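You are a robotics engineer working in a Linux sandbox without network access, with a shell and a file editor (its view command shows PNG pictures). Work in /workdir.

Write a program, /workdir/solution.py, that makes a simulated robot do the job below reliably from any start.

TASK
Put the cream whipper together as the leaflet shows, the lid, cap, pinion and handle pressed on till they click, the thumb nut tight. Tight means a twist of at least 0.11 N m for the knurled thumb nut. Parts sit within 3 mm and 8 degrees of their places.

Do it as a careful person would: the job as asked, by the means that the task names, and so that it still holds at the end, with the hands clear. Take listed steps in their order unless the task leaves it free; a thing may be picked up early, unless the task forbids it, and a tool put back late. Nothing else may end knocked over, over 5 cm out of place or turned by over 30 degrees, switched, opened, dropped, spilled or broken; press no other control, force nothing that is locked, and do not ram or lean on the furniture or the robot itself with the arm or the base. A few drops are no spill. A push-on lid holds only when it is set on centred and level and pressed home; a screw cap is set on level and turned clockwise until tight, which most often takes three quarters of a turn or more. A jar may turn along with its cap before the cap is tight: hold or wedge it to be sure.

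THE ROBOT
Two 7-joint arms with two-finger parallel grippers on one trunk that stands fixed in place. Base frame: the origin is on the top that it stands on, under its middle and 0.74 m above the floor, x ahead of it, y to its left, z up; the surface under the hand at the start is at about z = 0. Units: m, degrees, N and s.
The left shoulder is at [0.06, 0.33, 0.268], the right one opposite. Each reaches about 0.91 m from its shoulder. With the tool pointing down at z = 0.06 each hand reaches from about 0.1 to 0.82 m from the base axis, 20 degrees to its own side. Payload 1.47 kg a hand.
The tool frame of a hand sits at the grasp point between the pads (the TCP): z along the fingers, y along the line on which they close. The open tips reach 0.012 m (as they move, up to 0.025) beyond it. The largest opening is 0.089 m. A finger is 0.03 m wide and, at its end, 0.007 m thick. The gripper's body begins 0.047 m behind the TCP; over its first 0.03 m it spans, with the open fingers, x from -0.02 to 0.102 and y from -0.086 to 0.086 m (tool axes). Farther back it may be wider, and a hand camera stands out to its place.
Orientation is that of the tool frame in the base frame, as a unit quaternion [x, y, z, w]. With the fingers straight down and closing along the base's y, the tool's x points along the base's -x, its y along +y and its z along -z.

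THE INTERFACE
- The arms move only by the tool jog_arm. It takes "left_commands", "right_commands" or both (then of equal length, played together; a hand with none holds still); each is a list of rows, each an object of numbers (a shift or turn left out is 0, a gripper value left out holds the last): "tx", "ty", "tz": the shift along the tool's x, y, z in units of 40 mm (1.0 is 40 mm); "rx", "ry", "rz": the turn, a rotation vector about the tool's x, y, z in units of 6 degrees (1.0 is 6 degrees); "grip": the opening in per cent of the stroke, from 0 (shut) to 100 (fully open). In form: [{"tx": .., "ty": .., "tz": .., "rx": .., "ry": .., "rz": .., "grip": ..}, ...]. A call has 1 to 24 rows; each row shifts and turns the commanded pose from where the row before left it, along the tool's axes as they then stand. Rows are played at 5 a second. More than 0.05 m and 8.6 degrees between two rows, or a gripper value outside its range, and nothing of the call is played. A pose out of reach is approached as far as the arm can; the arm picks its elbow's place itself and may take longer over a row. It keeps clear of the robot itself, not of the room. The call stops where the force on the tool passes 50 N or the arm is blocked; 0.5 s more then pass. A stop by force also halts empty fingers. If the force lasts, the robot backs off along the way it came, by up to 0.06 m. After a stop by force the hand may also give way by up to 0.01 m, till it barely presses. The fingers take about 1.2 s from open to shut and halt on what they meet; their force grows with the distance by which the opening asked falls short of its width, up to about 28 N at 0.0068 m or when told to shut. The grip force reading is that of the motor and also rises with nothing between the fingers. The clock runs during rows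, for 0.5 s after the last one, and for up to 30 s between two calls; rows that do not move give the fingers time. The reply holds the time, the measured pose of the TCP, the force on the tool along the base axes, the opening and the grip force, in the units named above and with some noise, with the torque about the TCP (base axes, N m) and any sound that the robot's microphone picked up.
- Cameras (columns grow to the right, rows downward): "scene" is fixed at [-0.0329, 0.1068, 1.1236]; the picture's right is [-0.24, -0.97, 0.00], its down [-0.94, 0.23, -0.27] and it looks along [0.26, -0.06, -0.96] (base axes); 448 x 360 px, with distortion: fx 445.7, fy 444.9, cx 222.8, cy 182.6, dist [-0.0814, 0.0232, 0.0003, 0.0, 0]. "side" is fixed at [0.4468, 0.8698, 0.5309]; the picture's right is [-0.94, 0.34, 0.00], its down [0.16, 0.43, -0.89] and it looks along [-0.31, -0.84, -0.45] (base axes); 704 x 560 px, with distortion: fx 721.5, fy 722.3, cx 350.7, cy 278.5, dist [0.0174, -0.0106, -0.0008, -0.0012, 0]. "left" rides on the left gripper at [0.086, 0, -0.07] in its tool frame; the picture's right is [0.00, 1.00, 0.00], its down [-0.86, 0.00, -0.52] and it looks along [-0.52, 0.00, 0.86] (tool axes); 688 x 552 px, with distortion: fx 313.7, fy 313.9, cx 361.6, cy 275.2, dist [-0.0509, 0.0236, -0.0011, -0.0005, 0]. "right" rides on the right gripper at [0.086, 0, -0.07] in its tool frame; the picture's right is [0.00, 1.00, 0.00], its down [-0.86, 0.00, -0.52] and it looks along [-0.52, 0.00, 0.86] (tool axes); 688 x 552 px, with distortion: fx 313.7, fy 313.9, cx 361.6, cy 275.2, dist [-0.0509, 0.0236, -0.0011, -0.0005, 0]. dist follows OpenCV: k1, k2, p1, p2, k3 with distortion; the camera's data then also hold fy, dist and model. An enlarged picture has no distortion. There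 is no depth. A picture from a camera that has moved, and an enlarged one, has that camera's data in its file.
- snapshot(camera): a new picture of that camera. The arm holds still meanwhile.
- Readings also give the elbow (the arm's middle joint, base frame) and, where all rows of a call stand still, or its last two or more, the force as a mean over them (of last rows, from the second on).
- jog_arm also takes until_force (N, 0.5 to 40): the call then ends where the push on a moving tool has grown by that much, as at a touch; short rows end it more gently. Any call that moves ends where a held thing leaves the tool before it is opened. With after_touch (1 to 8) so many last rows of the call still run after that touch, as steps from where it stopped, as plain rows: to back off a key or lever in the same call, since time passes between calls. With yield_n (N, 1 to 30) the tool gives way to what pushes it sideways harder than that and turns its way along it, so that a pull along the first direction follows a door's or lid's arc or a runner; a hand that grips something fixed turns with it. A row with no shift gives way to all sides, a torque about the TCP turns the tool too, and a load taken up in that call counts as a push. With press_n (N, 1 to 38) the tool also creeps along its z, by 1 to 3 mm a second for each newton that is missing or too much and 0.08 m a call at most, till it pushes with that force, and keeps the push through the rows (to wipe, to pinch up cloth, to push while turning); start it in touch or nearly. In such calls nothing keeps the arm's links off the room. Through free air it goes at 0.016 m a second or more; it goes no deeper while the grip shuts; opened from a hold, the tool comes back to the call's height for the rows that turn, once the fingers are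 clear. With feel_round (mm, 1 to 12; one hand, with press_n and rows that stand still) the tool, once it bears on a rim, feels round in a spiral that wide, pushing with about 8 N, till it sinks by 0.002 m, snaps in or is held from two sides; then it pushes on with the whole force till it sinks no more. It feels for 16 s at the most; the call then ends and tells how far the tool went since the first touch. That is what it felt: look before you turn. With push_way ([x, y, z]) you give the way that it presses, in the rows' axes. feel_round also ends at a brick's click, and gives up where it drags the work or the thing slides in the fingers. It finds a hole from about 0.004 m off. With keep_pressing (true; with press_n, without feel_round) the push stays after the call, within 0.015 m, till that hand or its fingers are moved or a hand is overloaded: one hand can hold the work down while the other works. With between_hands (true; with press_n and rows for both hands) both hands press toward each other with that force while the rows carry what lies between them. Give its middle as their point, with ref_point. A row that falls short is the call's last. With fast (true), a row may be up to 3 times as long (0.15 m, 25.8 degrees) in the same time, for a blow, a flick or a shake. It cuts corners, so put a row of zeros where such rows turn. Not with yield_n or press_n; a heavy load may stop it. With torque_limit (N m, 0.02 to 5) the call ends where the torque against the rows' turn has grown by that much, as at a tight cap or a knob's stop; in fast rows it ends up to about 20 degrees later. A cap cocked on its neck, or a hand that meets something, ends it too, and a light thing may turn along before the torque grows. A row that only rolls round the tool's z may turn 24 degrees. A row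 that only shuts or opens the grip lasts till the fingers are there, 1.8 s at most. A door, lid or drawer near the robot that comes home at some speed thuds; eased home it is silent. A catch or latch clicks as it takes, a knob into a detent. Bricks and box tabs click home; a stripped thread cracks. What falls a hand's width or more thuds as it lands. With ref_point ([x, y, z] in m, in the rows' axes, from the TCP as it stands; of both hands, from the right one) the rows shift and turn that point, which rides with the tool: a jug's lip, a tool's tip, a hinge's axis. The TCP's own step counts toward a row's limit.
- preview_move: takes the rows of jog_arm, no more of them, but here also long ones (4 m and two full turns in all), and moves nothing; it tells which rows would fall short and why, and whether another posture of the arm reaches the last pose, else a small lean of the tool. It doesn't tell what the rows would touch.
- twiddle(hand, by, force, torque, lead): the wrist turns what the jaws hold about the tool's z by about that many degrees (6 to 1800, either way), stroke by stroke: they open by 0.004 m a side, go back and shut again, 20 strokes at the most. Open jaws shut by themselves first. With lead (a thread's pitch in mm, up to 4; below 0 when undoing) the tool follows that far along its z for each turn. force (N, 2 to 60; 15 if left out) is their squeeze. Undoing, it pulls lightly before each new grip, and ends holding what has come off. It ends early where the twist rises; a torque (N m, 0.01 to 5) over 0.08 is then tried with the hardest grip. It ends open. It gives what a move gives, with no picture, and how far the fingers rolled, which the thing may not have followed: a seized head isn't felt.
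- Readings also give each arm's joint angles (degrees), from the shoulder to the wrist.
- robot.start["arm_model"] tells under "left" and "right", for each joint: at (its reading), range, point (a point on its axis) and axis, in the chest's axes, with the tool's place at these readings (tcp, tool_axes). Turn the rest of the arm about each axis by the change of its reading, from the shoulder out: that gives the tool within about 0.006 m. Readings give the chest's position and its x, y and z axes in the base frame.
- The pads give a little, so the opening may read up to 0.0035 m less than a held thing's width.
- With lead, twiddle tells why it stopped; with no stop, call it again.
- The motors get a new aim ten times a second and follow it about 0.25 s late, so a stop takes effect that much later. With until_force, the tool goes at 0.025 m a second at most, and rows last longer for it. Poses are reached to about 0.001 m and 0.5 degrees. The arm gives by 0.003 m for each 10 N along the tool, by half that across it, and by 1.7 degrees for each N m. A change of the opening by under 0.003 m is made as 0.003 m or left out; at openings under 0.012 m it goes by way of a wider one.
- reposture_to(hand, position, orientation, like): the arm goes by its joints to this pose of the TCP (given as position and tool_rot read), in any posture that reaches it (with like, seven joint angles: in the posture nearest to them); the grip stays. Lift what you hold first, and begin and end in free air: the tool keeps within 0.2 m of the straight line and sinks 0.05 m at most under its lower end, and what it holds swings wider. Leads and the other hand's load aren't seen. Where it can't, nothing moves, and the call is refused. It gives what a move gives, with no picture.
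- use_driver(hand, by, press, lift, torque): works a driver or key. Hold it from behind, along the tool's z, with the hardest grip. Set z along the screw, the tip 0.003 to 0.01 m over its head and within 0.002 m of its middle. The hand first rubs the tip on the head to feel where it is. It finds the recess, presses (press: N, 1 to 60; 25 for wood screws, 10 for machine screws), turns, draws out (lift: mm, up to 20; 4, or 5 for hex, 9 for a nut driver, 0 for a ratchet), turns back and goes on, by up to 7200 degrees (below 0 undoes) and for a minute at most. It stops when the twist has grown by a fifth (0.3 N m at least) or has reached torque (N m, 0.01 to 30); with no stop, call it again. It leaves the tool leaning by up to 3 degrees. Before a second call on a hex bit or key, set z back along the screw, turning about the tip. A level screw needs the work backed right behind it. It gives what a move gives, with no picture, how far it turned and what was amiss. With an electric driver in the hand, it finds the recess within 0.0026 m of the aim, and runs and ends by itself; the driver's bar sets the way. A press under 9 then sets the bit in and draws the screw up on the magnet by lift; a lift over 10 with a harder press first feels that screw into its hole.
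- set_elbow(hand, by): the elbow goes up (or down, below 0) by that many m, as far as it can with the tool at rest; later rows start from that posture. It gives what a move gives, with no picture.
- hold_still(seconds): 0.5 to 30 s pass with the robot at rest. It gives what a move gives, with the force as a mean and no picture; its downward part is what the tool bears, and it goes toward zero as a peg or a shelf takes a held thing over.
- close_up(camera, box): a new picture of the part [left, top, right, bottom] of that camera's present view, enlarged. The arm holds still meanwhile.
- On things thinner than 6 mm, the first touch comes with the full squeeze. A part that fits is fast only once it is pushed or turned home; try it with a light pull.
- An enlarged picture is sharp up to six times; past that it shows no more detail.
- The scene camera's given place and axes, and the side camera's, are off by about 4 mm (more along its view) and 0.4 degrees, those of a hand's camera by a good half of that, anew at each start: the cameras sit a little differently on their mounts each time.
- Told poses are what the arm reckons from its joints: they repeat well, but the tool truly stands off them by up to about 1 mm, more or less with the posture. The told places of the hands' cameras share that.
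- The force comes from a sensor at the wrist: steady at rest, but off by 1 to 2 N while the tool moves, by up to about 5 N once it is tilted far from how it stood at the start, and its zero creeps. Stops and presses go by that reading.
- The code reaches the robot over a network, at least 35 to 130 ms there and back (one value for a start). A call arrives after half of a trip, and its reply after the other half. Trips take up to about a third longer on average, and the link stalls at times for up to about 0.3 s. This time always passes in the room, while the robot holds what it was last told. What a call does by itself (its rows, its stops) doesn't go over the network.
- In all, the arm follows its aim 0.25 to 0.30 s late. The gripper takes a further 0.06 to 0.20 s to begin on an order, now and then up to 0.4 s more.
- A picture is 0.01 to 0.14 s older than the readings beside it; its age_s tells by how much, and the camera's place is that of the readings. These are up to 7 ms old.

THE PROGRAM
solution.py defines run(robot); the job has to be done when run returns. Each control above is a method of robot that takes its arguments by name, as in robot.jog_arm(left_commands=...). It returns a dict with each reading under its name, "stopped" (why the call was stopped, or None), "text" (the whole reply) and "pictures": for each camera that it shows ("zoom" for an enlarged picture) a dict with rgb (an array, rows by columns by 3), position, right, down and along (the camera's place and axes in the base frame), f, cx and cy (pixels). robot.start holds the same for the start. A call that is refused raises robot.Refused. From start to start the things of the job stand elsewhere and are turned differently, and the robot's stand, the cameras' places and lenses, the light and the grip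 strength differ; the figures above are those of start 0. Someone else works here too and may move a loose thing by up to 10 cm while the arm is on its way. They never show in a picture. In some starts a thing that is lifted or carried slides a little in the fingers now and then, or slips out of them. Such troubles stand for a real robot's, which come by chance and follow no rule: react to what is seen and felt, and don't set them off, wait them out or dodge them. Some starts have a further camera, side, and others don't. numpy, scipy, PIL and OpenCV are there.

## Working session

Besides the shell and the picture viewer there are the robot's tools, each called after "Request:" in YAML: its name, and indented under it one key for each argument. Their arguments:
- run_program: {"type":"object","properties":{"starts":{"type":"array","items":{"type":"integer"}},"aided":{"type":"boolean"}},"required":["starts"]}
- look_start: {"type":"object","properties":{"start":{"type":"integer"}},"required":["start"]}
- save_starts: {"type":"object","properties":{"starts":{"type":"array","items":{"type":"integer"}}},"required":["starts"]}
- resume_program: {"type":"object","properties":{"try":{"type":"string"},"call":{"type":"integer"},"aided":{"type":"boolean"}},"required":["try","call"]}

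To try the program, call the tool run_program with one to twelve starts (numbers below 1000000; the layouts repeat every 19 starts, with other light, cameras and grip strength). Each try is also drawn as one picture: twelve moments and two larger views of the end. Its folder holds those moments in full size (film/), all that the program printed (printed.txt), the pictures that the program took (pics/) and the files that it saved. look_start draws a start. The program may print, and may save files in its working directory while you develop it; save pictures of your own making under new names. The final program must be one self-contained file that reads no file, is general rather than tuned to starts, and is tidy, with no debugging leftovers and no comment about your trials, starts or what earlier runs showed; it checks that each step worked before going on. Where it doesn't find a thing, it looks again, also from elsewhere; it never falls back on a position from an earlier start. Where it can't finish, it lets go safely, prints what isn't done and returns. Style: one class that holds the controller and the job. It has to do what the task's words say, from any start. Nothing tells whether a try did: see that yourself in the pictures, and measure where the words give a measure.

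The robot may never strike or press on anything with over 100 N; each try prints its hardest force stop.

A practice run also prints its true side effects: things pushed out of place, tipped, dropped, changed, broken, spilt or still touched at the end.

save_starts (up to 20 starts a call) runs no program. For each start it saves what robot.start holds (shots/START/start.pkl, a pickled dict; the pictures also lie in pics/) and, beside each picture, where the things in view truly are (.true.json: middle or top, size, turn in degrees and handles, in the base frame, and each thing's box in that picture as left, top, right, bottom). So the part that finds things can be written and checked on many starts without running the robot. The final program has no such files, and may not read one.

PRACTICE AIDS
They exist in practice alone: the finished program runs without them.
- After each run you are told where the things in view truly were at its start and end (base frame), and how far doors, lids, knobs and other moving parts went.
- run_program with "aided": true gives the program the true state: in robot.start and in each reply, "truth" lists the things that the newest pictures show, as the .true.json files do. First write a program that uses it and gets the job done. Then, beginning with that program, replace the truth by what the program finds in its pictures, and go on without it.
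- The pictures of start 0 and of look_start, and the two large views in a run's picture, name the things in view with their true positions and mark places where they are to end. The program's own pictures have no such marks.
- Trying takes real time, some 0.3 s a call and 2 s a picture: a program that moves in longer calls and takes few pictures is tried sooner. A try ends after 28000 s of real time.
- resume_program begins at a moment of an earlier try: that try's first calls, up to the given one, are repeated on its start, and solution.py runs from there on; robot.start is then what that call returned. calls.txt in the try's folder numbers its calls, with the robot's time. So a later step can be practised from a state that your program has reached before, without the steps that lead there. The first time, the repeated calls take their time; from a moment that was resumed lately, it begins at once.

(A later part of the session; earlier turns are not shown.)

```bash
cd /workdir && cat src/e_move.py src/f_find.py
```

```text
    # ------------------------------------------------------------------ moving

    def call(self, control, **arguments):
        reply = getattr(self.robot, control)(**arguments)
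        self.state.update(reply)
        self.fast |= any(sound in (reply.get('heard') or '') for sound in ('snap', 'click'))
        if self.held and self.opening(self.held[0]) < self.width(self.held[1]) - .005:
            hand, name, _ = self.held
            self.parts[name], self.held, self.aims[hand] = self.where(name), None, self.tool(hand)
            raise self.Setback(f'the {name} has slipped out of the fingers', name)
        return reply

    def tool(self, hand):
        T = self.pose(self.state[hand + '_position'])
        T[:3, :3] = Rotation.from_quat(self.state[hand + '_tool_rot']).as_matrix()
        return T

    def opening(self, hand):
        return self.state[hand + '_grip_width']

    def apart(self, A, B):
        """The distance and the angle between two poses."""
        turn = Rotation.from_matrix(A[:3, :3].T @ B[:3, :3]).magnitude()
        return np.linalg.norm(A[:3, 3] - B[:3, 3]), np.degrees(turn)

    def rows(self, A, B, step, turn=8.0):
        """The rows of a straight move from A to B."""
        way, angle = self.apart(A, B)
        count = int(max(way / step, angle / turn)) + 1
        spin = Rotation.from_matrix(A[:3, :3].T @ B[:3, :3]).as_rotvec() / count
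        shift = (B[:3, 3] - A[:3, 3]) @ A[:3, :3] / count
        return [dict(zip(('tx', 'ty', 'tz', 'rx', 'ry', 'rz'),
                         np.r_[Rotation.from_rotvec(-i * spin).apply(shift) / .04, np.degrees(spin) / 6].tolist()))
                for i in range(count)]

    def jog(self, hand, rows, **options):
        for i in range(0, len(rows), 24):
            reply = self.call('jog_arm', **{hand + '_commands': rows[i:i + 24]}, **options)
            if reply['stopped']:
                break
        return reply

    def move(self, hand, T, step=.035, via=(), **options):
        """Goes to T in straight lines; tells whether it got there."""
        poses = [self.aims[hand], *via, T]
        reply = self.jog(hand, [row for A, B in zip(poses, poses[1:]) for row in self.rows(A, B, step)], **options)
        way, angle = self.apart(self.tool(hand), T)
        there = not reply['stopped'] and way < .004 and angle < 2
        self.aims[hand] = T if there else self.tool(hand)
        return there

    def grip(self, hand, opening):
        return self.jog(hand, [{'grip': float(np.clip(opening / self.STROKE * 100, 0, 100))}])

    def in_reach(self, hand, path):
        poses = [self.aims[hand], *path]
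        rows = [self.rows(A, B, 9, 999)[0] for A, B in zip(poses, poses[1:])]
        return 'short' not in self.call('preview_move', **{hand + '_commands': rows})['text']

    def carries(self, hand):
        return bool(self.held) and self.held[0] == hand

    def is_clear(self, hand, T, balls):
        """Whether a hand and its load have room to pass through a pose."""
        if self.carries(hand):
            name, P = self.held[1], T @ self.held[2]
            if self.load_gap(name, P, balls) < .015 or self.put(P, self.skins[name])[:, 2].min() < .032:
                return False
        return self.hand_gap(T, self.opening(hand), balls[balls[:, 3] < .018]) > .012

    def low_path(self, hand, T, long_way, bow, balls):
        """Poses from where a hand is to over T, each no higher than it has to be. They turn the
        short or the long way round, and bow out toward the middle of the table."""
        here = self.aims[hand]
        *_, z, w = Rotation.from_matrix(T[:3, :3] @ here[:3, :3].T).as_quat()
        turn = (2 * np.degrees(np.arctan2(z, w)) + 180) % 360 - 180
        turn -= 360 * np.sign(turn) * long_way
        tilt = Rotation.from_matrix((np.linalg.inv(here) @ self.pose(yaw=-turn) @ T)[:3, :3]).as_rotvec()
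        way, angle = self.apart(here, T)
        aside = self.unit(np.array([.4, 0]) - (here + T)[:2, 3] / 2) * bow
        path = []
        for k in np.linspace(0, 1, int(min(max(way / .03, angle / 12, abs(turn) / 12), 18)) + 2):
            place = (1 - k) * here[:2, 3] + k * T[:2, 3] + np.sin(k * np.pi) * aside
            P = self.pose((*place, min(here[2, 3], T[2, 3])), k * turn)
            P[:3, :3] = P[:3, :3] @ here[:3, :3] @ Rotation.from_rotvec(k * tilt).as_matrix()
            while not self.is_clear(hand, P, balls) and P[2, 3] < .5:
                P[2, 3] += .015
            path.append(P)
        levels = np.pad([P[2, 3] for P in path], 1)
        return [self.shifted(P, (0, 0, levels[i:i + 3].max() - P[2, 3])) for i, P in enumerate(path)]

    def can_follow(self, hand, path, balls):
        """Whether the arm gets along a path from its present posture, clear of everything."""
        q = np.array([self.state[hand + '_joint angles']])
        for T in path:
            q, reached = self.solve(hand, q, T, 6)
            if not reached[0] or self.joint_room(hand, q).min() < 2 or self.arm_gap(hand, q, self.opening(hand), balls)[0] < 0:
                return False
        return self.in_reach(hand, path)

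    def carry(self, hand, T, end):
        """Takes a load to T low over the table, if the arm can do that and then go on to end."""
        balls = np.vstack([self.obstacles(), self.idle_arm(self.other(hand))])
        for bow, long_way in itertools.product((0, .08), (False, True)):
            path = self.low_path(hand, T, long_way, bow, balls)
            if path[0][2, 3] < .45 and self.can_follow(hand, [*path, T, end], balls):
                print('  carry', bow, long_way, np.array([P[2, 3] for P in path]))  # DEV
                return self.move(hand, T, .02, path)
        return False

    def reposture(self, hand, T, joints):
        try:
            reply = self.call('reposture_to', hand=hand, position=T[:3, 3].tolist(), like=joints.tolist(),
                              orientation=Rotation.from_matrix(T[:3, :3]).as_quat().tolist())
        except self.robot.Refused:
            return False
        there = not reply['stopped'] and self.apart(self.tool(hand), T)[0] < .004
        self.aims[hand] = T if there else self.tool(hand)
        return there

    def swing(self, hand, T, joints):
        """Rises, goes by the joints to a posture over T (in three legs if the arc is wide), and
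        comes down to T."""
        balls, here = self.obstacles(), self.aims[hand]
        now = np.array([self.state[hand + '_joint angles']])
        for level in self.travel_height() + np.array([0, .05, .1, .16, .22]):
            over = [self.shifted(P, (0, 0, max(level - P[2, 3], 0))) for P in (here, T)]
            start, end = self.solve(hand, np.vstack([now, joints]), np.array(over), 8)[0]
            q = np.linspace(start, end, 3 * int(np.abs(end - start).max() / 15) + 4)
            arc = self.chain(hand, q)[2]
            if all(self.is_clear(hand, P, balls) for P in arc):
                break
        if over[0][2, 3] > here[2, 3] + .003:
            self.move(hand, over[0])
        places, arc[-1] = arc[:, :3, 3], over[1]
        off = np.linalg.norm(places[:, None] - np.linspace(places[0], places[-1], 30), axis=-1).min(1)
        wide = off.max() > .17 or places[:, 2].min() < min(places[[0, -1], 2]) - .04
        leg = len(q) // 3 if wide else len(q) - 1
        return (all(self.reposture(hand, P, angles) for P, angles in zip(arc[leg::leg], q[leg::leg]))
                and (over[1][2, 3] < T[2, 3] + .003 or self.move(hand, T)))

    def roomier(self, T):
        """The pose shifted away from the robot, toward the middle of the table."""
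        way = np.array([.33, .6 * T[1, 3], T[2, 3]]) - T[:3, 3]
        return self.shifted(T, self.unit(way) * min(np.linalg.norm(way), .14))

    def travel(self, hand, T, joints):
        """Goes to T; where an end of the way is too cramped for a swing, that bit is done straight."""
        if self.swing(hand, T, joints):
            return True
        self.move(hand, self.roomier(self.aims[hand]))
        return self.swing(hand, T, joints) or self.swing(hand, self.roomier(T), joints) and self.move(hand, T)

    def park(self, hand):
        """Takes an arm out to its own side."""
        joints = np.array([-75.0, -5, 0, 105, 0, 85, 0])
        T = self.chain(hand, joints[None])[2][0]
        if self.apart(self.tool(hand), T)[0] > .02 and not self.travel(hand, T, joints):
            raise self.Setback(f'the {hand} arm does not get out of the way')

    def approach(self, options, balls=None):
        """Takes a hand to the hovering pose of the best option that the arm can really follow."""
        balls = self.obstacles() if balls is None else balls
        tried = []
        for o in self.ranked(options, balls):
            hand = o['hand']
            alike = [other for other in tried if other['hand'] == hand]
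            if len(alike) > 5 or any(d < .02 and a < 25 for d, a in (self.apart(o['tool'], t['tool']) for t in alike)):
                continue
            tried.append(o)
            self.park(self.other(hand))
            self.active = hand
            if self.carries(hand) and self.carry(hand, o['path'][2], o['tool']):
                return o
            if self.travel(hand, o['path'][0], o['joints']) and self.in_reach(hand, o['path'][2::3]):
                if not self.carries(hand) and abs(self.opening(hand) - o['opening']) > .002:
                    self.grip(hand, o['opening'])
                if self.move(hand, o['path'][2]):
                    return o
        return None

    def other(self, hand):
        return self.HANDS[hand == 'left']

    # ------------------------------------------------------------------ pictures

    def camera_pose(self, pic):
        T = self.pose(pic['position'])
        T[:3, :3] = Rotation.from_matrix(np.c_[pic['right'], pic['down'], pic['along']]).as_matrix()
        return T

    def prepared(self, camera, pic):
        """The picture with its camera's corrected pose and, of a hand's camera, the tool's pose."""
        pic = dict(pic, eye=self.camera_pose(pic))
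        if camera in self.HANDS:
            pic.update(tool=pic['eye'] @ np.linalg.inv(self.mounts[camera]), opening=self.opening(camera),
                       eye=pic['eye'] @ self.corrections[camera])
        return pic

    def snapshot(self, camera):
        return self.prepared(camera, self.call('snapshot', camera=camera)['pictures'][camera])

    def close_up(self, hand, things, margin):
        """An enlarged picture of the given parts with a margin round them."""
        lens = dict(self.lenses[hand], eye=self.tool(hand) @ self.mounts[hand] @ self.corrections[hand])
        pixels, depth = self.project(lens, np.vstack([self.put(T, self.skins[name]) for name, T in things]))
        size = np.array(lens['rgb'].shape[1::-1])
        pad = (margin * lens['f'] / np.maximum(depth, .05))[:, None]
        low, high = np.clip((pixels - pad).min(0), 0, size), np.clip((pixels + pad).max(0), 0, size)
        finest = lens['f'] / max(depth.mean(), .05) / self.DETAIL
        half = size / 2 * np.clip(max(*((high - low) / size), finest), 1 / 5.5, .98)
        centre = np.clip((low + high) / 2, half, size - half)
        box = np.r_[centre - half, centre + half].round().astype(int).tolist()
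        return self.prepared(hand, self.call('close_up', camera=hand, box=box)['pictures']['zoom'])

    # ------------------------------------------------------------------ finding things

    def uncovered(self, pic, skip=()):
        """The pixels that show neither the robot nor a known thing."""
        clear = np.ones(pic['rgb'].shape[:2], np.uint8)
        balls = self.obstacles(skip)
        for hand in () if 'tool' in pic else self.HANDS:
            centres, radii, T = self.arm_balls(hand, np.array([self.state[hand + '_joint angles']]))
            gripper = self.put(T[0], [(0, 0, -.15), (0, 0, -.08), (.08, 0, -.08), (0, 0, -.02)])
            balls = np.vstack([balls, np.c_[centres[0], radii + .015], np.c_[gripper, [.07, .085, .04, .06]]])
        if self.held:
            points = self.put(self.where(self.held[1]), self.skins[self.held[1]])
            balls = np.vstack([balls, np.c_[points, np.zeros(len(points))]])
        pixels, depth = self.project(pic, balls[:, :3])
        sizes = (balls[:, 3] + .006) * pic['f'] / np.maximum(depth, .03)
        for pixel, size in zip(pixels[depth > .03].clip(-3000, 3000), sizes[depth > .03]):
            cv2.circle(clear, pixel.round().astype(int).tolist(), int(size + .5), 0, -1)
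        if 'tool' in pic:
            middles, halves = self.hand_boxes(pic['opening'])
            signs = np.array(list(itertools.product((-1, 1), repeat=3)))
            for i in [0, *range(5, len(middles))]:
                pixels, depth = self.project(pic, self.put(pic['tool'], middles[i] + signs * (halves[i] + .001)))
                if (depth > .01).sum() > 3:
                    cv2.fillConvexPoly(clear, cv2.convexHull(pixels[depth > .01].astype(np.int32)), 0)
        return clear.astype(np.float32)

    def from_above(self, pic, image, level):
        """An image of the picture's size laid out over the table's cells, as seen at a height."""
        pixels, depth = self.project(pic, self.cells + [0, 0, level])
        pixels[depth < .03] = -9
        return cv2.remap(image, pixels.astype(np.float32), None, cv2.INTER_LINEAR)

    def tones(self, pic):
        """Per pixel: log brightness, red over green and yellow over blue."""
        logs = np.log(cv2.GaussianBlur(pic['rgb'], (0, 0), .7).astype(np.float32) + 8)
        return logs @ np.float32([[1 / 3, 1, .5], [1 / 3, -1, .5], [1 / 3, 0, -1]])

    def against_table(self, pic, clear):
        """The tones of a wide picture less those of the table, whose brightness varies."""
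        tones = self.tones(pic)
        table = self.from_above(pic, tones, 0)[self.from_above(pic, clear, 0) > .99]
        table = np.median(table if len(table) else tones.reshape(-1, 3), axis=0)
        filled = np.where(clear > 0, tones[..., 0], table[0])
        tones[..., 0] -= cv2.medianBlur((filled * 45).astype(np.uint8), 101) / 45
        tones[..., 1:] -= table[1:]
        return tones

    def coloured(self, name, tones):
        """From 0 to 1, how well tones go with a thing's colour."""
        low, high = np.float32(self.LOOKS[name][1:]).T
        return np.clip(np.minimum(tones - low, high - tones) / np.float32([.15, .04, .06]) + .5, 0, 1).prod(-1)

    def patches(self, pic, tones, clear, name):
        """The best few spots of a thing's colour and size, as (score, name, place)."""
        level, inner, outer = np.array(self.LOOKS[name][0]) / 1000
        seen = self.from_above(pic, clear, level)
        match = self.from_above(pic, self.coloured(name, tones) * clear, level)
        span = np.arange(-int((1.3 * outer + .014) / self.CELL), int((1.3 * outer + .014) / self.CELL) + 1)
        r = np.hypot(span, span[:, None]) * self.CELL
        means = []
        for kernel in ((r >= inner) & (r <= outer), (r < inner - .006) | (r > 1.1 * outer + .006) & (r <= r[0].min())):
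            kernel = np.float32(kernel / kernel.sum())
            total, share = (cv2.filter2D(a, -1, kernel, borderType=cv2.BORDER_CONSTANT) for a in (match, seen))
            means.append(total / np.maximum(share, .3 if name == 'bowl' else .6))
        small = name in self.SMALL
        score, found = means[0] - means[1] * (1 + small), []
        while score.max() > .2 + .3 * small and len(found) < 4:
            place = self.cells[np.unravel_index(score.argmax(), score.shape)]
            found.append((score.max(), name, place))
            score[np.linalg.norm(self.cells - place, axis=-1) < outer + .015] = 0
        return found

    def resting(self, name, place, lean):
        """The pose of a part that rests on the table at that lean, with its bulk over a place."""
        bulk = self.skins[name][:, 2].mean()
        return self.grounded(name, self.pose(place, 0, lean) @ self.pose((0, 0, -bulk), 45 if name == 'dasher' else 90))

    def colour_match(self, wide, tones, name, T):
        """How well a thing at T goes with the colours of a wide picture; -1 if too little of it shows."""
        points = self.put(T, self.skins[name])
        if self.hidden(wide, points, ()).mean() > (.6 if name == 'bowl' else .25):
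            return -1
        points = points[~self.hidden(wide, points, [(name, T)])]
        return self.coloured(name, self.sample(tones, self.project(wide, points)[0])).mean() if len(points) else -1

    def identify(self, pic, wide, tones, names, place):
        """Which of the named things lies about there: (score, name, pose)."""
        best = (0, None, None)
        for name in names:
            least = max(.47 if name in self.SMALL else .4, min(self.scores.get(name, 0), .62))
            for unusual, lean in enumerate(self.RESTS.get(name, (0,)) + self.PROPS.get(name, ())):
                if best[0] > .8:
                    break
                things = [(name, self.resting(name, place, lean))]
                T, share = self.fit_resting(pic, things, .006 + self.radius(name) / 3, 2, any_turn=True)
                if name not in self.SMALL and share < .75:
                    T, share = self.fit_resting(pic, [(name, T)], .008, 2)
                colour = self.colour_match(wide, tones, name, T)
                score = share * min(1, .6 + colour) * (.88 if unusual else 1) * (colour > 0)
                self.note('identify', pic, [(name, T)], share, colour)  # DEV
                if score > max(best[0], least):
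                    best = score, name, self.grounded(name, T)
        return best

    def is_sure(self, name):
        return self.scores.get(name, 0) > (.6 if name in self.SMALL else .5)

    def forget_moved(self, wide, tones, names):
        """Drops those of the named parts that a wide picture shows to be gone from their places."""
        for name in self.parts.keys() & names:
            pixels = self.project(wide, self.put(self.parts[name], self.skins[name]))[0]
            match = self.colour_match(wide, tones, name, self.parts[name])
            print('  still there', name, round(match, 2))  # DEV
            if 0 <= match < .1 and self.sample(self.uncovered(wide, [name]), pixels).mean() > .6:
                del self.parts[name]
                self.scores.pop(name, None)

    def scan(self, camera, wide, near=None):
        """Goes through the spots in a wide picture that nothing known explains (near a place, if
        given), and notes the things that close-ups show there."""
        loose = [name for name in self.LOOKS if name not in (*self.built, self.placed, *(self.held or ())[1:2])]
        tones = self.against_table(wide, self.uncovered(wide))
        if near is not None:
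            self.forget_moved(wide, tones, self.STEPS.keys() & loose)
        clear = self.uncovered(wide)
        spots = [spot for name in loose for spot in self.patches(wide, tones, clear, name)]
        if 'jar' in loose:
            spots += [(0, 'jar', place) for _, name, place in spots if name == 'nut']
        checked = []
        for score, name, place in sorted(spots, key=lambda s: (s[1] in self.SMALL, -s[0])):
            small = name in self.SMALL
            pixel = self.project(wide, place + [0, 0, self.LOOKS[name][0][0] / 1000])[0]
            if (near is not None and np.linalg.norm(place[:2] - near[:2]) > .2
                    or self.is_sure(name) and (near is None or score < .7)
                    or small and self.sample(clear, pixel)[0] < .5
                    or any(np.linalg.norm(place - p) < .02 for p in checked)):
                continue
            names = [n for n in loose if (n in self.SMALL if small else n == name)
                     and self.colour_match(wide, tones, n, self.resting(n, place, 0)) > .08 * (n != name)]
            if not names:
                continue
            pic = self.close_up(camera, [(name, self.resting(name, place, 0))], .022)
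            print('spot', name, place, round(score, 2), names)  # DEV
            score, name, T = self.identify(pic, wide, tones, sorted(names, key=lambda n: n != name), place)
            print('  ->', name, round(score, 2))  # DEV
            if name:
                self.parts[name], self.scores[name] = T, score
                clear = self.uncovered(wide)
            if name or small:
                checked.append(place)

    def find_leaflet(self, pics):
        """Finds the leaning leaflet by its bright border. A place known before stands unless another
        matches clearly better."""
        along, up = np.linspace(-.95, .95, 12), np.linspace(.05, .7, 8)
        inner, outer = (np.vstack([self.sheet(along, np.full(12, d / .33)) * [1, 1, d > 0],
                                   self.sheet(np.full(8, d / .21 - 1), up), self.sheet(np.full(8, 1 - d / .21), up)])
                        for d in (.008, -.008))
        images = [np.dstack([cv2.dilate(self.tones(pic)[..., 0], np.ones((3, 3))), self.uncovered(pic, ['leaflet'])])
                  for pic in pics]

        def match(places, yaw):
            score = 0
            for pic, image in zip(pics, images):
                a, b = (self.sample(image, self.project(pic, places[:, None] + self.put(self.pose(yaw=yaw), p))[0])
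                        for p in (inner, outer))
                score += (np.clip(a[..., 0] - b[..., 0], -.4, .4) * (a[..., 1] + b[..., 1] > 1.99)).sum(1)
            return score

        known = 0 if self.leaflet is None else match(self.leaflet[None, :3, 3], self.yaw(self.leaflet))[0]
        places = np.stack(np.meshgrid(np.arange(.35, .85, .008), np.arange(-.5, .6, .008), [0]), -1).reshape(-1, 3)
        best = max(known + 3, 6)
        for yaw in range(-36, 37, 3) if known < 6 else ():
            score = match(places, yaw)
            if score.max() > best:
                best, self.leaflet = score.max(), self.pose(places[score.argmax()], yaw)
        print('leaflet', round(known, 1), round(best, 1), self.leaflet is None or (self.leaflet[:2, 3] * 1000, round(self.yaw(self.leaflet))))  # DEV
```

```bash
cd /workdir && cat src/f_look.py src/g_grasp.py
```

```text
    # ------------------------------------------------------------------ keeping track of the parts

    def where(self, name):
        if self.held and self.held[1] == name:
            return self.tool(self.held[0]) @ self.held[2]
        return self.parts[name]

    def in_view(self, skip):
        """The parts other than those given, with their poses."""
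        names = [*self.parts, *(self.held[1:2] if self.held else ())]
        return [(name, self.where(name)) for name in names if name not in skip]

    def grounded(self, name, T):
        """The pose shifted up or down till the part rests on the table."""
        return self.shifted(T, (0, 0, -self.put(T, self.skins[name])[:, 2].min()))

    def fit(self, pic, things, slack, searches, frame=None, good=.75):
        """Fits the edges at the given poses and, while the match is not good, wherever the searches
        (span, turns, and the two of the frame's axes to shift along) lead. Gives the first part's
        pose and the share of the edges that was found."""
        frame = np.eye(3) if frame is None else frame
        others = self.in_view([name for name, _ in things])
        best = self.refine(pic, things, others, slack, frame)
        for span, turns, axes in searches:
            there = [(name, best[0] @ np.linalg.inv(things[0][1]) @ T) for name, T in things]
            if best[1] < good or not span:
                for move in self.search(pic, there, others, span, turns, frame.T[list(axes)])[:4 if span else 2]:
                    found = self.refine(pic, [(name, move @ T) for name, T in there], others, slack, frame)
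                    best = found if found[1] > best[1] + .025 else best
                    if best[1] > good:
                        break
        return best

    def fit_resting(self, pic, things, span, height_slack, any_turn=False):
        """Fits parts that rest on the table and may have been shifted and turned on it."""
        name, T = things[0]
        lying = 8 < self.lean(T) < 172
        give = 8 if lying and name in self.PROPS else .1
        period = 360 if lying else self.PERIODS.get(name, 0)
        if any_turn:
            searches = [(span, range(0, period or 1, 10))]
        else:
            searches = [(span, (-9, 0, 9) if period else (0,)), (2.5 * span, range(-40, 41, 10) if period else (0,))]
        if period and not lying:
            searches += [(0, range(0, period, 5))] * (any_turn or name not in self.built) + [(.004, range(-6, 7, 2))]
        return self.fit(pic, things, [5, 5, height_slack, give, give, 8 * (period > 0)],
                        [(*search, (0, 1)) for search in searches])

    def measure(self, hand, name):
        """Measures anew a loose part, and which way up it is; tells whether it is still about there."""
        last = self.grounded(name, self.parts[name])
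        pic = self.close_up(hand, [(name, last)], .018)
        T, share = self.fit_resting(pic, [(name, last)], .008, .4)
        for lean in self.RESTS.get(name, ()):
            if share < .7 and abs(lean - self.lean(last)) > 30:
                things = [(name, self.resting(name, self.middle(name, last), lean))]
                P, other = self.fit_resting(pic, things, .008, .4, any_turn=True)
                T, share = (P, other) if other > max(share + .1, .62) else (T, share)
        self.note('measure', pic, [(name, T)], share)  # DEV
        if share > .53:
            self.parts[name] = T
        return share > .53

    def whipper(self):
        """The built-in parts that show from outside; the first carries the others."""
        inner = ('jar', 'dasher') if 'lid' in self.built else ('dasher',)
        return [(name, self.parts[name]) for name in sorted(self.built, key=lambda n: n != 'lid') if name not in inner]

    def shift_whipper(self, move):
        self.parts.update({name: move @ self.parts[name] for name in self.parts if name in (*self.built, self.placed)})

    def measure_whipper(self, hand, span=.008):
        """Measures anew the parts that are put together so far, as one thing."""
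        jar = self.parts['jar']
        self.shift_whipper(self.pose(jar[:3, 3] * [1, 1, 0], self.yaw(jar)) @ np.linalg.inv(jar))
        things = self.whipper()
        pic = self.close_up(hand, things, span + .008)
        T, share = self.fit_resting(pic, things, span, .5, any_turn=span > .05)
        move = T @ np.linalg.inv(things[0][1])
        self.note('whipper', pic, [(n, move @ P) for n, P in things], share)  # DEV
        found = share > (.47 if 'lid' in self.built else .38)
        if found:
            self.shift_whipper(move)
            if self.crank():
                self.fit_crank(pic)
        return found

    def crank(self):
        """The wheel and the handle, as far as they are on."""
        return [name for name in ('wheel', 'handle') if name in (*self.built, self.placed)]

    def fit_crank(self, pic):
        """Finds how the crank is turned on its stud, by its pin or the handle on that."""
        names, hub = self.crank(), self.parts['wheel']
        mark = 'handle' if 'handle' in names else 'pin'
        sums, most = [], 1
        for turn in range(0, 360, 2):
            T = hub @ self.pose(yaw=turn) @ self.pose(np.array(self.STEPS['handle'][1]) / 1000)
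            points, tangents = self.outline(pic, [(mark, T)], self.in_view(names), 200)
            sums.append(self.agreement(pic, *self.in_picture(pic, points, tangents), 2).sum() if len(points) else 0)
            most = max(most, len(points))
        before, peak, after = np.roll(sums, 1 - np.argmax(sums))[:3]
        print('  crank match', round(peak / most, 2), 2 * np.argmax(sums))  # DEV
        if peak > .33 * most:
            turn = 2 * np.argmax(sums) + (after - before) / (2 * peak - before - after + 1e-9)
            move = hub @ self.pose(yaw=turn) @ np.linalg.inv(hub)
            self.parts.update({name: move @ self.parts[name] for name in names})
            self.note('crank', pic, [(name, self.parts[name]) for name in names], peak / most)  # DEV

    def measure_pin(self, hand, name):
        """Takes a close look at what a part goes on, and corrects the whipper's place by that."""
        seat, things = self.seat(name), self.whipper()
        pic = self.close_up(hand, [(name, seat), (name, self.shifted(seat, (0, 0, self.slide(name) / 2)))], .004)
        T, share = self.fit(pic, things, [1, 1, .3, 0, 0, 0], ())
        move = T @ np.linalg.inv(things[0][1])
        self.note('pin', pic, [(n, move @ P) for n, P in things], share)  # DEV
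        print('      pin moved', (T - things[0][1])[:3, 3] * 1000)  # DEV
        if share > .45:
            self.shift_whipper(move)

    def measure_load(self):
        """Measures how the carried part lies in the fingers; tells whether it was made out."""
        hand, name, own = self.held
        pic = self.close_up(hand, [(name, self.where(name))], .018)
        slack = [1.5, 1.5, 1.5, 1, 4, 3 * (name in self.PERIODS)]
        near = [(.004, (0,), (0, 1)), (.018, range(-16, 17, 8), (0, 2)), (.006, range(-6, 7, 3), (0, 2)),
                (.004, range(-6, 7, 3), (0, 1))]
        T, share = self.fit(pic, [(name, pic['tool'] @ own)], slack, near, pic['tool'][:3, :3], .72)
        if share < .55:
            far = [(.018, range(-48, 49, 8), (0, 2)), *near[2:]]
            T, share = self.fit(pic, [(name, T)], slack, far, pic['tool'][:3, :3], .72)
        self.note('load', pic, [(name, T)], share)  # DEV
        if share > .53:
            self.held = hand, name, np.linalg.inv(pic['tool']) @ T
        return share > .53

    def calibrate(self, hand):
        """Finds how a hand's camera sits on its mount, from views of one big part all round."""
        base = self.arms[hand]['point'][0, :2]
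        for name in sorted(self.parts.keys() & {'lid', 'ring'}, key=lambda n: abs(np.linalg.norm(self.parts[n][:2, 3] - base) - .35)):
            slopes, places = [], []
            for height, yaws in ((.26, (0, 120, 240)), (.14, (240, 120, 0))):
                for yaw in yaws:
                    place = (*self.parts[name][:2, 3], height)
                    if not self.approach([dict(hand=hand, tool=self.tool_pose(place, yaw + off), opening=self.STROKE,
                                               back=np.zeros(3), cost=abs(off) / 30) for off in range(-45, 46, 15)]):
                        continue
                    pic = self.close_up(hand, [(name, self.parts[name])], .012)
                    T, share = self.fit(pic, [(name, self.parts[name])], [8, 8, 8, .3, .3, 5 * (name == 'lid')],
                                        [(.008, (0,), (0, 1)), (.008, (0,), (0, 2)), (.008, (0,), (1, 2))], good=.8)
                    self.note('calibrate', pic, [(name, T)], share)  # DEV
                    if share < .56:
                        raise self.Setback(f'the {name} is not where it was', name)
                    axes, ray = pic['eye'][:3, :3], T[:3, 3] - pic['eye'][:3, 3]
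                    slopes.append(np.c_[axes * .003, np.cross(axes.T, ray).T * .006, -np.eye(3)[:, :2]])
                    places.append(T[:3, 3] - self.parts[name][:3, 3] * [1, 1, 0])
            while len(places) > 4:
                A, b = np.vstack(slopes), -np.hstack(places)
                x = np.linalg.solve(A.T @ A + np.eye(8) * .0002 ** 2, A.T @ b)
                misses = np.abs(A @ x - b)
                print('calibration', hand, x[:3] * 3, np.degrees(x[3:6] * .006), ((A @ x - b) * 1000).round(2))  # DEV
                if misses.max() < .001:
                    correction = self.pose(x[:3] * .003)
                    correction[:3, :3] = Rotation.from_rotvec(x[3:6] * .006).as_matrix()
                    self.corrections[hand] = self.corrections[hand] @ correction
                    return
                del slopes[misses.argmax() // 3], places[misses.argmax() // 3]
        raise self.Setback(f'the views of the {hand} camera do not agree')

    # ------------------------------------------------------------------ choosing grasps

    def width(self, name):
        return self.GRIPS[name][4] / 1000

    def slide(self, name):
        return self.STEPS[name][2] / 1000

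    def holds(self, name, T):
        """Ways for the pads to lie on a part that rests at T, the best first. Each has the part's pose
        in the tool frame (own), the tool poses that give it, and a cost."""
        x, y, low, high, width = np.array(self.GRIPS[name]) / 1000
        line = self.put(T, np.linspace([x, y, low], [x, y, high], 20))
        lying = 30 < self.lean(T) < 150
        if lying:
            facings = self.heading(T) + np.array([0, 180])
        else:
            facings = self.yaw(T) + np.array(self.FACINGS.get(name, (0,)))
        turns = (0,) if name in ('lid', 'wheel') else range(0, 360, 180 if lying else 20)
        grid = np.stack(np.meshgrid(np.arange(-.016, .0161, .001), [0], np.arange(-.016, .0161, .0005)), -1).reshape(-1, 3)
        found = []
        for facing, tilt in itertools.product(facings, (0, 5, -5, 10, -10, 20, -20, 30, 40, 50, 55, 60)):
            R = self.tool_pose((0, 0, 0), facing, tilt)[:3, :3]
            tips = line[0] + grid @ R.T
            on_pad = (line - tips[:, None]) @ R
            held = ((np.abs(on_pad[..., 0]) < .0145) & (on_pad[..., 2] < .0001)).mean(1)
            corners = tips[:, None] + np.outer([-.015, .015], R[:, 0])
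            above_foot = ((corners - T[:3, 3]) @ T[:3, 2]).min(1)
            deep = np.clip(-on_pad[..., 2].mean(1), 0, .006) if lying else 0
            costs = (2 * (1 - held) + 25 * np.abs(on_pad[..., 0].mean(1)) + 10 * np.abs(grid[:, 2]) - 150 * deep
                     + abs(tilt) / 25)
            costs[(corners[..., 2].min(1) < .0018) | (held * (high - low) < .003)] = np.inf
            clear = above_foot > {'wheel': .0078, 'nut': .008, 'handle': .027, 'dasher': .07}.get(name, .0018)
            i = (costs + 2 * ~clear).argmin()
            if np.isfinite(costs[i]) and (clear[i] or name != 'wheel'):
                tool = self.tool_pose(tips[i], facing, tilt) @ self.pose((0, 0, -self.tip(width)))
                own = np.linalg.inv(tool) @ T
                found.append(dict(own=own, cost=costs[i], turns=turns))
        return sorted(found, key=lambda hold: hold['cost'])

    def takes(self, hand, name, T, hold):
        """Options to take a part that rests at T with that hold."""
        options = []
        for turn in hold['turns']:
            own = hold['own'] @ self.pose(yaw=-turn)
            tool = T @ np.linalg.inv(own)
            top = self.put(T, self.skins[name])[:, 2].max()
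            options.append(dict(hand=hand, tool=tool, own=own, opening=self.width(name) + .014, cost=0,
                                back=-tool[:3, 2] * np.clip(top - tool[2, 3] + .045, .05, .09)))
        return options

    def seat(self, name):
        parent, place, _ = self.STEPS[name]
        P = self.parts[parent]
        return self.pose(self.put(P, np.array(place) / 1000), self.yaw(P))

    def crank_cost(self, lid):
        """How much the crank, with the lid at that pose, would be in the way of the later steps."""
        crank, fixed = self.put(lid, [.073, 0, .06]), self.obstacles(self.parts)
        gaps = [(np.linalg.norm(fixed[:, :3] - crank, axis=1) - fixed[:, 3]).min()]
        gaps += [np.linalg.norm(self.parts[name][:2, 3] - crank[:2]) + .04 for name in self.parts.keys() & {'nut', 'handle'}]
        return 25 * np.maximum(.2 - np.array(gaps), 0).sum()

    def seatings(self, hand, name, own, play=0):
        """Options to bring a part that lies so in the fingers, give or take some degrees of play,
        onto its seat. The ring stops short of it, where the inner finger meets the jar's rim."""
        short, hover = self.slide(name) * (name == 'ring'), {'dasher': .1, 'wheel': .085}.get(name, .05)
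        if 180 - self.lean(own) + play > (9 if name in ('ring', 'nut') else 30):
            return []
        options = []
        for turn in (0,) if name == 'wheel' else range(0, 360, 20):
            goal = self.seat(name) @ self.pose(yaw=turn)
            cost = self.crank_cost(goal) if name == 'lid' else 0
            options.append(dict(hand=hand, tool=self.shifted(goal, (0, 0, short)) @ np.linalg.inv(own), turn=turn,
                                short=short, opening=self.width(name) + .008, cost=cost,
                                back=np.array([0, 0, self.slide(name) - short + hover])))
        return options

    def layings(self, hand, name, own, P, play=0):
        """Options to leave a part that lies so in the fingers resting at P."""
        lean, opening = self.lean(P), self.width(name) + .012
        lying = 30 < lean < 150
        heading = self.heading(P) if lying else self.yaw(P)
        level = np.linalg.inv(own)[:3, 1]
        roll = np.degrees(np.arctan2(level[0], level[1]))
        options = []
        for off, turn in itertools.product((0, 7, -7, 14, -14), (0, 180) if lying else range(0, 360, 30)):
            if name in ('lid', 'wheel', 'ring') and off or name in ('handle', 'dasher') and abs(off) > 7:
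                continue
            goal = self.pose(yaw=heading + turn * (not lying), pitch=lean + off) @ self.pose(yaw=roll + turn * lying)
            goal = self.shifted(goal, self.middle(name, P) - self.middle(name, goal))
            goal[2, 3] -= self.put(goal, self.skins[name])[:, 2].min()
            tool = goal @ np.linalg.inv(own)
            tips = self.put(tool, [(x, 0, self.tip(opening)) for x in (-.015, .015)])
            short = max(.001 - tips[:, 2].min(), 0)
            if short < .004 - .0003 * play and 180 - self.lean(tool) + play < 70:
                options.append(dict(hand=hand, tool=self.shifted(tool, (0, 0, short)), goal=goal, short=short, rest=P,
                                    opening=opening, back=np.array([0, 0, .04]), load=(name, own),
                                    cost=abs(off) / 7 + 500 * short + lean / 45))
        return options

    def least_cost(self, options, balls):
        return next(self.ranked(options, balls), {'cost': np.inf})['cost']

    def route(self, name, T, P, balls, barred, enough=3):
        """The cheapest of the first few hands and holds found that take a part from T to rest at P
        or, without P, to its seat."""
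        found = []
        for hold in self.holds(name, T):
            if len(found) >= enough or any(way['cost'] < hold['cost'] + 1.5 for way in found):
                break
            for hand in self.HANDS:
                if any(hand == h and self.apart(hold['own'], bad)[1] < 15 for h, bad in barred):
                    continue
                own, cost = hold['own'], hold['cost']
                ends = self.seatings(hand, name, own, 5) if P is None else self.layings(hand, name, own, P, 5)
                for options in sorted([ends, self.takes(hand, name, T, hold)], key=len):
                    cost += self.least_cost(options, balls)
                    if np.isinf(cost):
                        break
                else:
                    found.append(dict(hand=hand, hold=hold, cost=cost))
        return min(found, key=lambda way: way['cost'], default=None)

    def room(self, places, balls):
        """How far places on the table are from anything that stands on it or hangs low over it."""
        balls = balls[balls[:, 2] < .2]
        balls = np.vstack([balls[balls[:, 3] > 0], balls[balls[:, 3] == 0][::5]])
        return (np.linalg.norm(places[:, None, :2] - balls[:, :2], axis=-1) - balls[:, 3]).min(1)

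    def free_places(self, balls):
        """A few places in the middle of the table with the most room round them."""
        places = self.cells[::10, ::10].reshape(-1, 3)
        places = places[(np.abs(places[:, 0] - .32) < .15) & (np.abs(places[:, 1]) < .42)]
        score, found = np.minimum(self.room(places, balls), .16) - .12 * np.abs(places[:, 1]), []
        for _ in range(4):
            found.append(places[score.argmax()])
            score[np.linalg.norm(places - found[-1], axis=1) < .1] = -1
        return found

    def can_take(self, name, T, balls):
        return any(np.isfinite(self.least_cost(self.takes(hand, name, T, hold), balls))
                   for hold in self.holds(name, T) for hand in self.HANDS)

    def plan(self, name, barred):
        """How to take a part, and where to lay it down first if it can't go straight to its seat."""
        T, balls = self.grounded(name, self.parts[name]), self.obstacles([name])
        if not self.can_take(name, T, balls):
            return None, None
        direct = self.route(name, T, None, balls, barred)
        if direct:
            return direct, None
        lean, side = self.lean(T), max(self.RESTS.get(name, (0,)), key=lambda a: 30 < a < 150)
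        for rest in [side] if lean > 150 else [0] if lean < 30 else [0, side]:
            for place in self.free_places(balls):
                for yaw in (180, 135, -135, 90, -90, 45, -45, 0) if rest else (0,):
                    P = self.pose(place, yaw) @ self.resting(name, (0, 0, 0), rest)
                    way = (self.route(name, P, self.pose(place) if rest else None, balls, barred, 1)
                           and self.route(name, T, P, balls, barred))
                    if way:
                        return way, P
        return self.plan(name, barred[1:]) if barred else (None, None)
```

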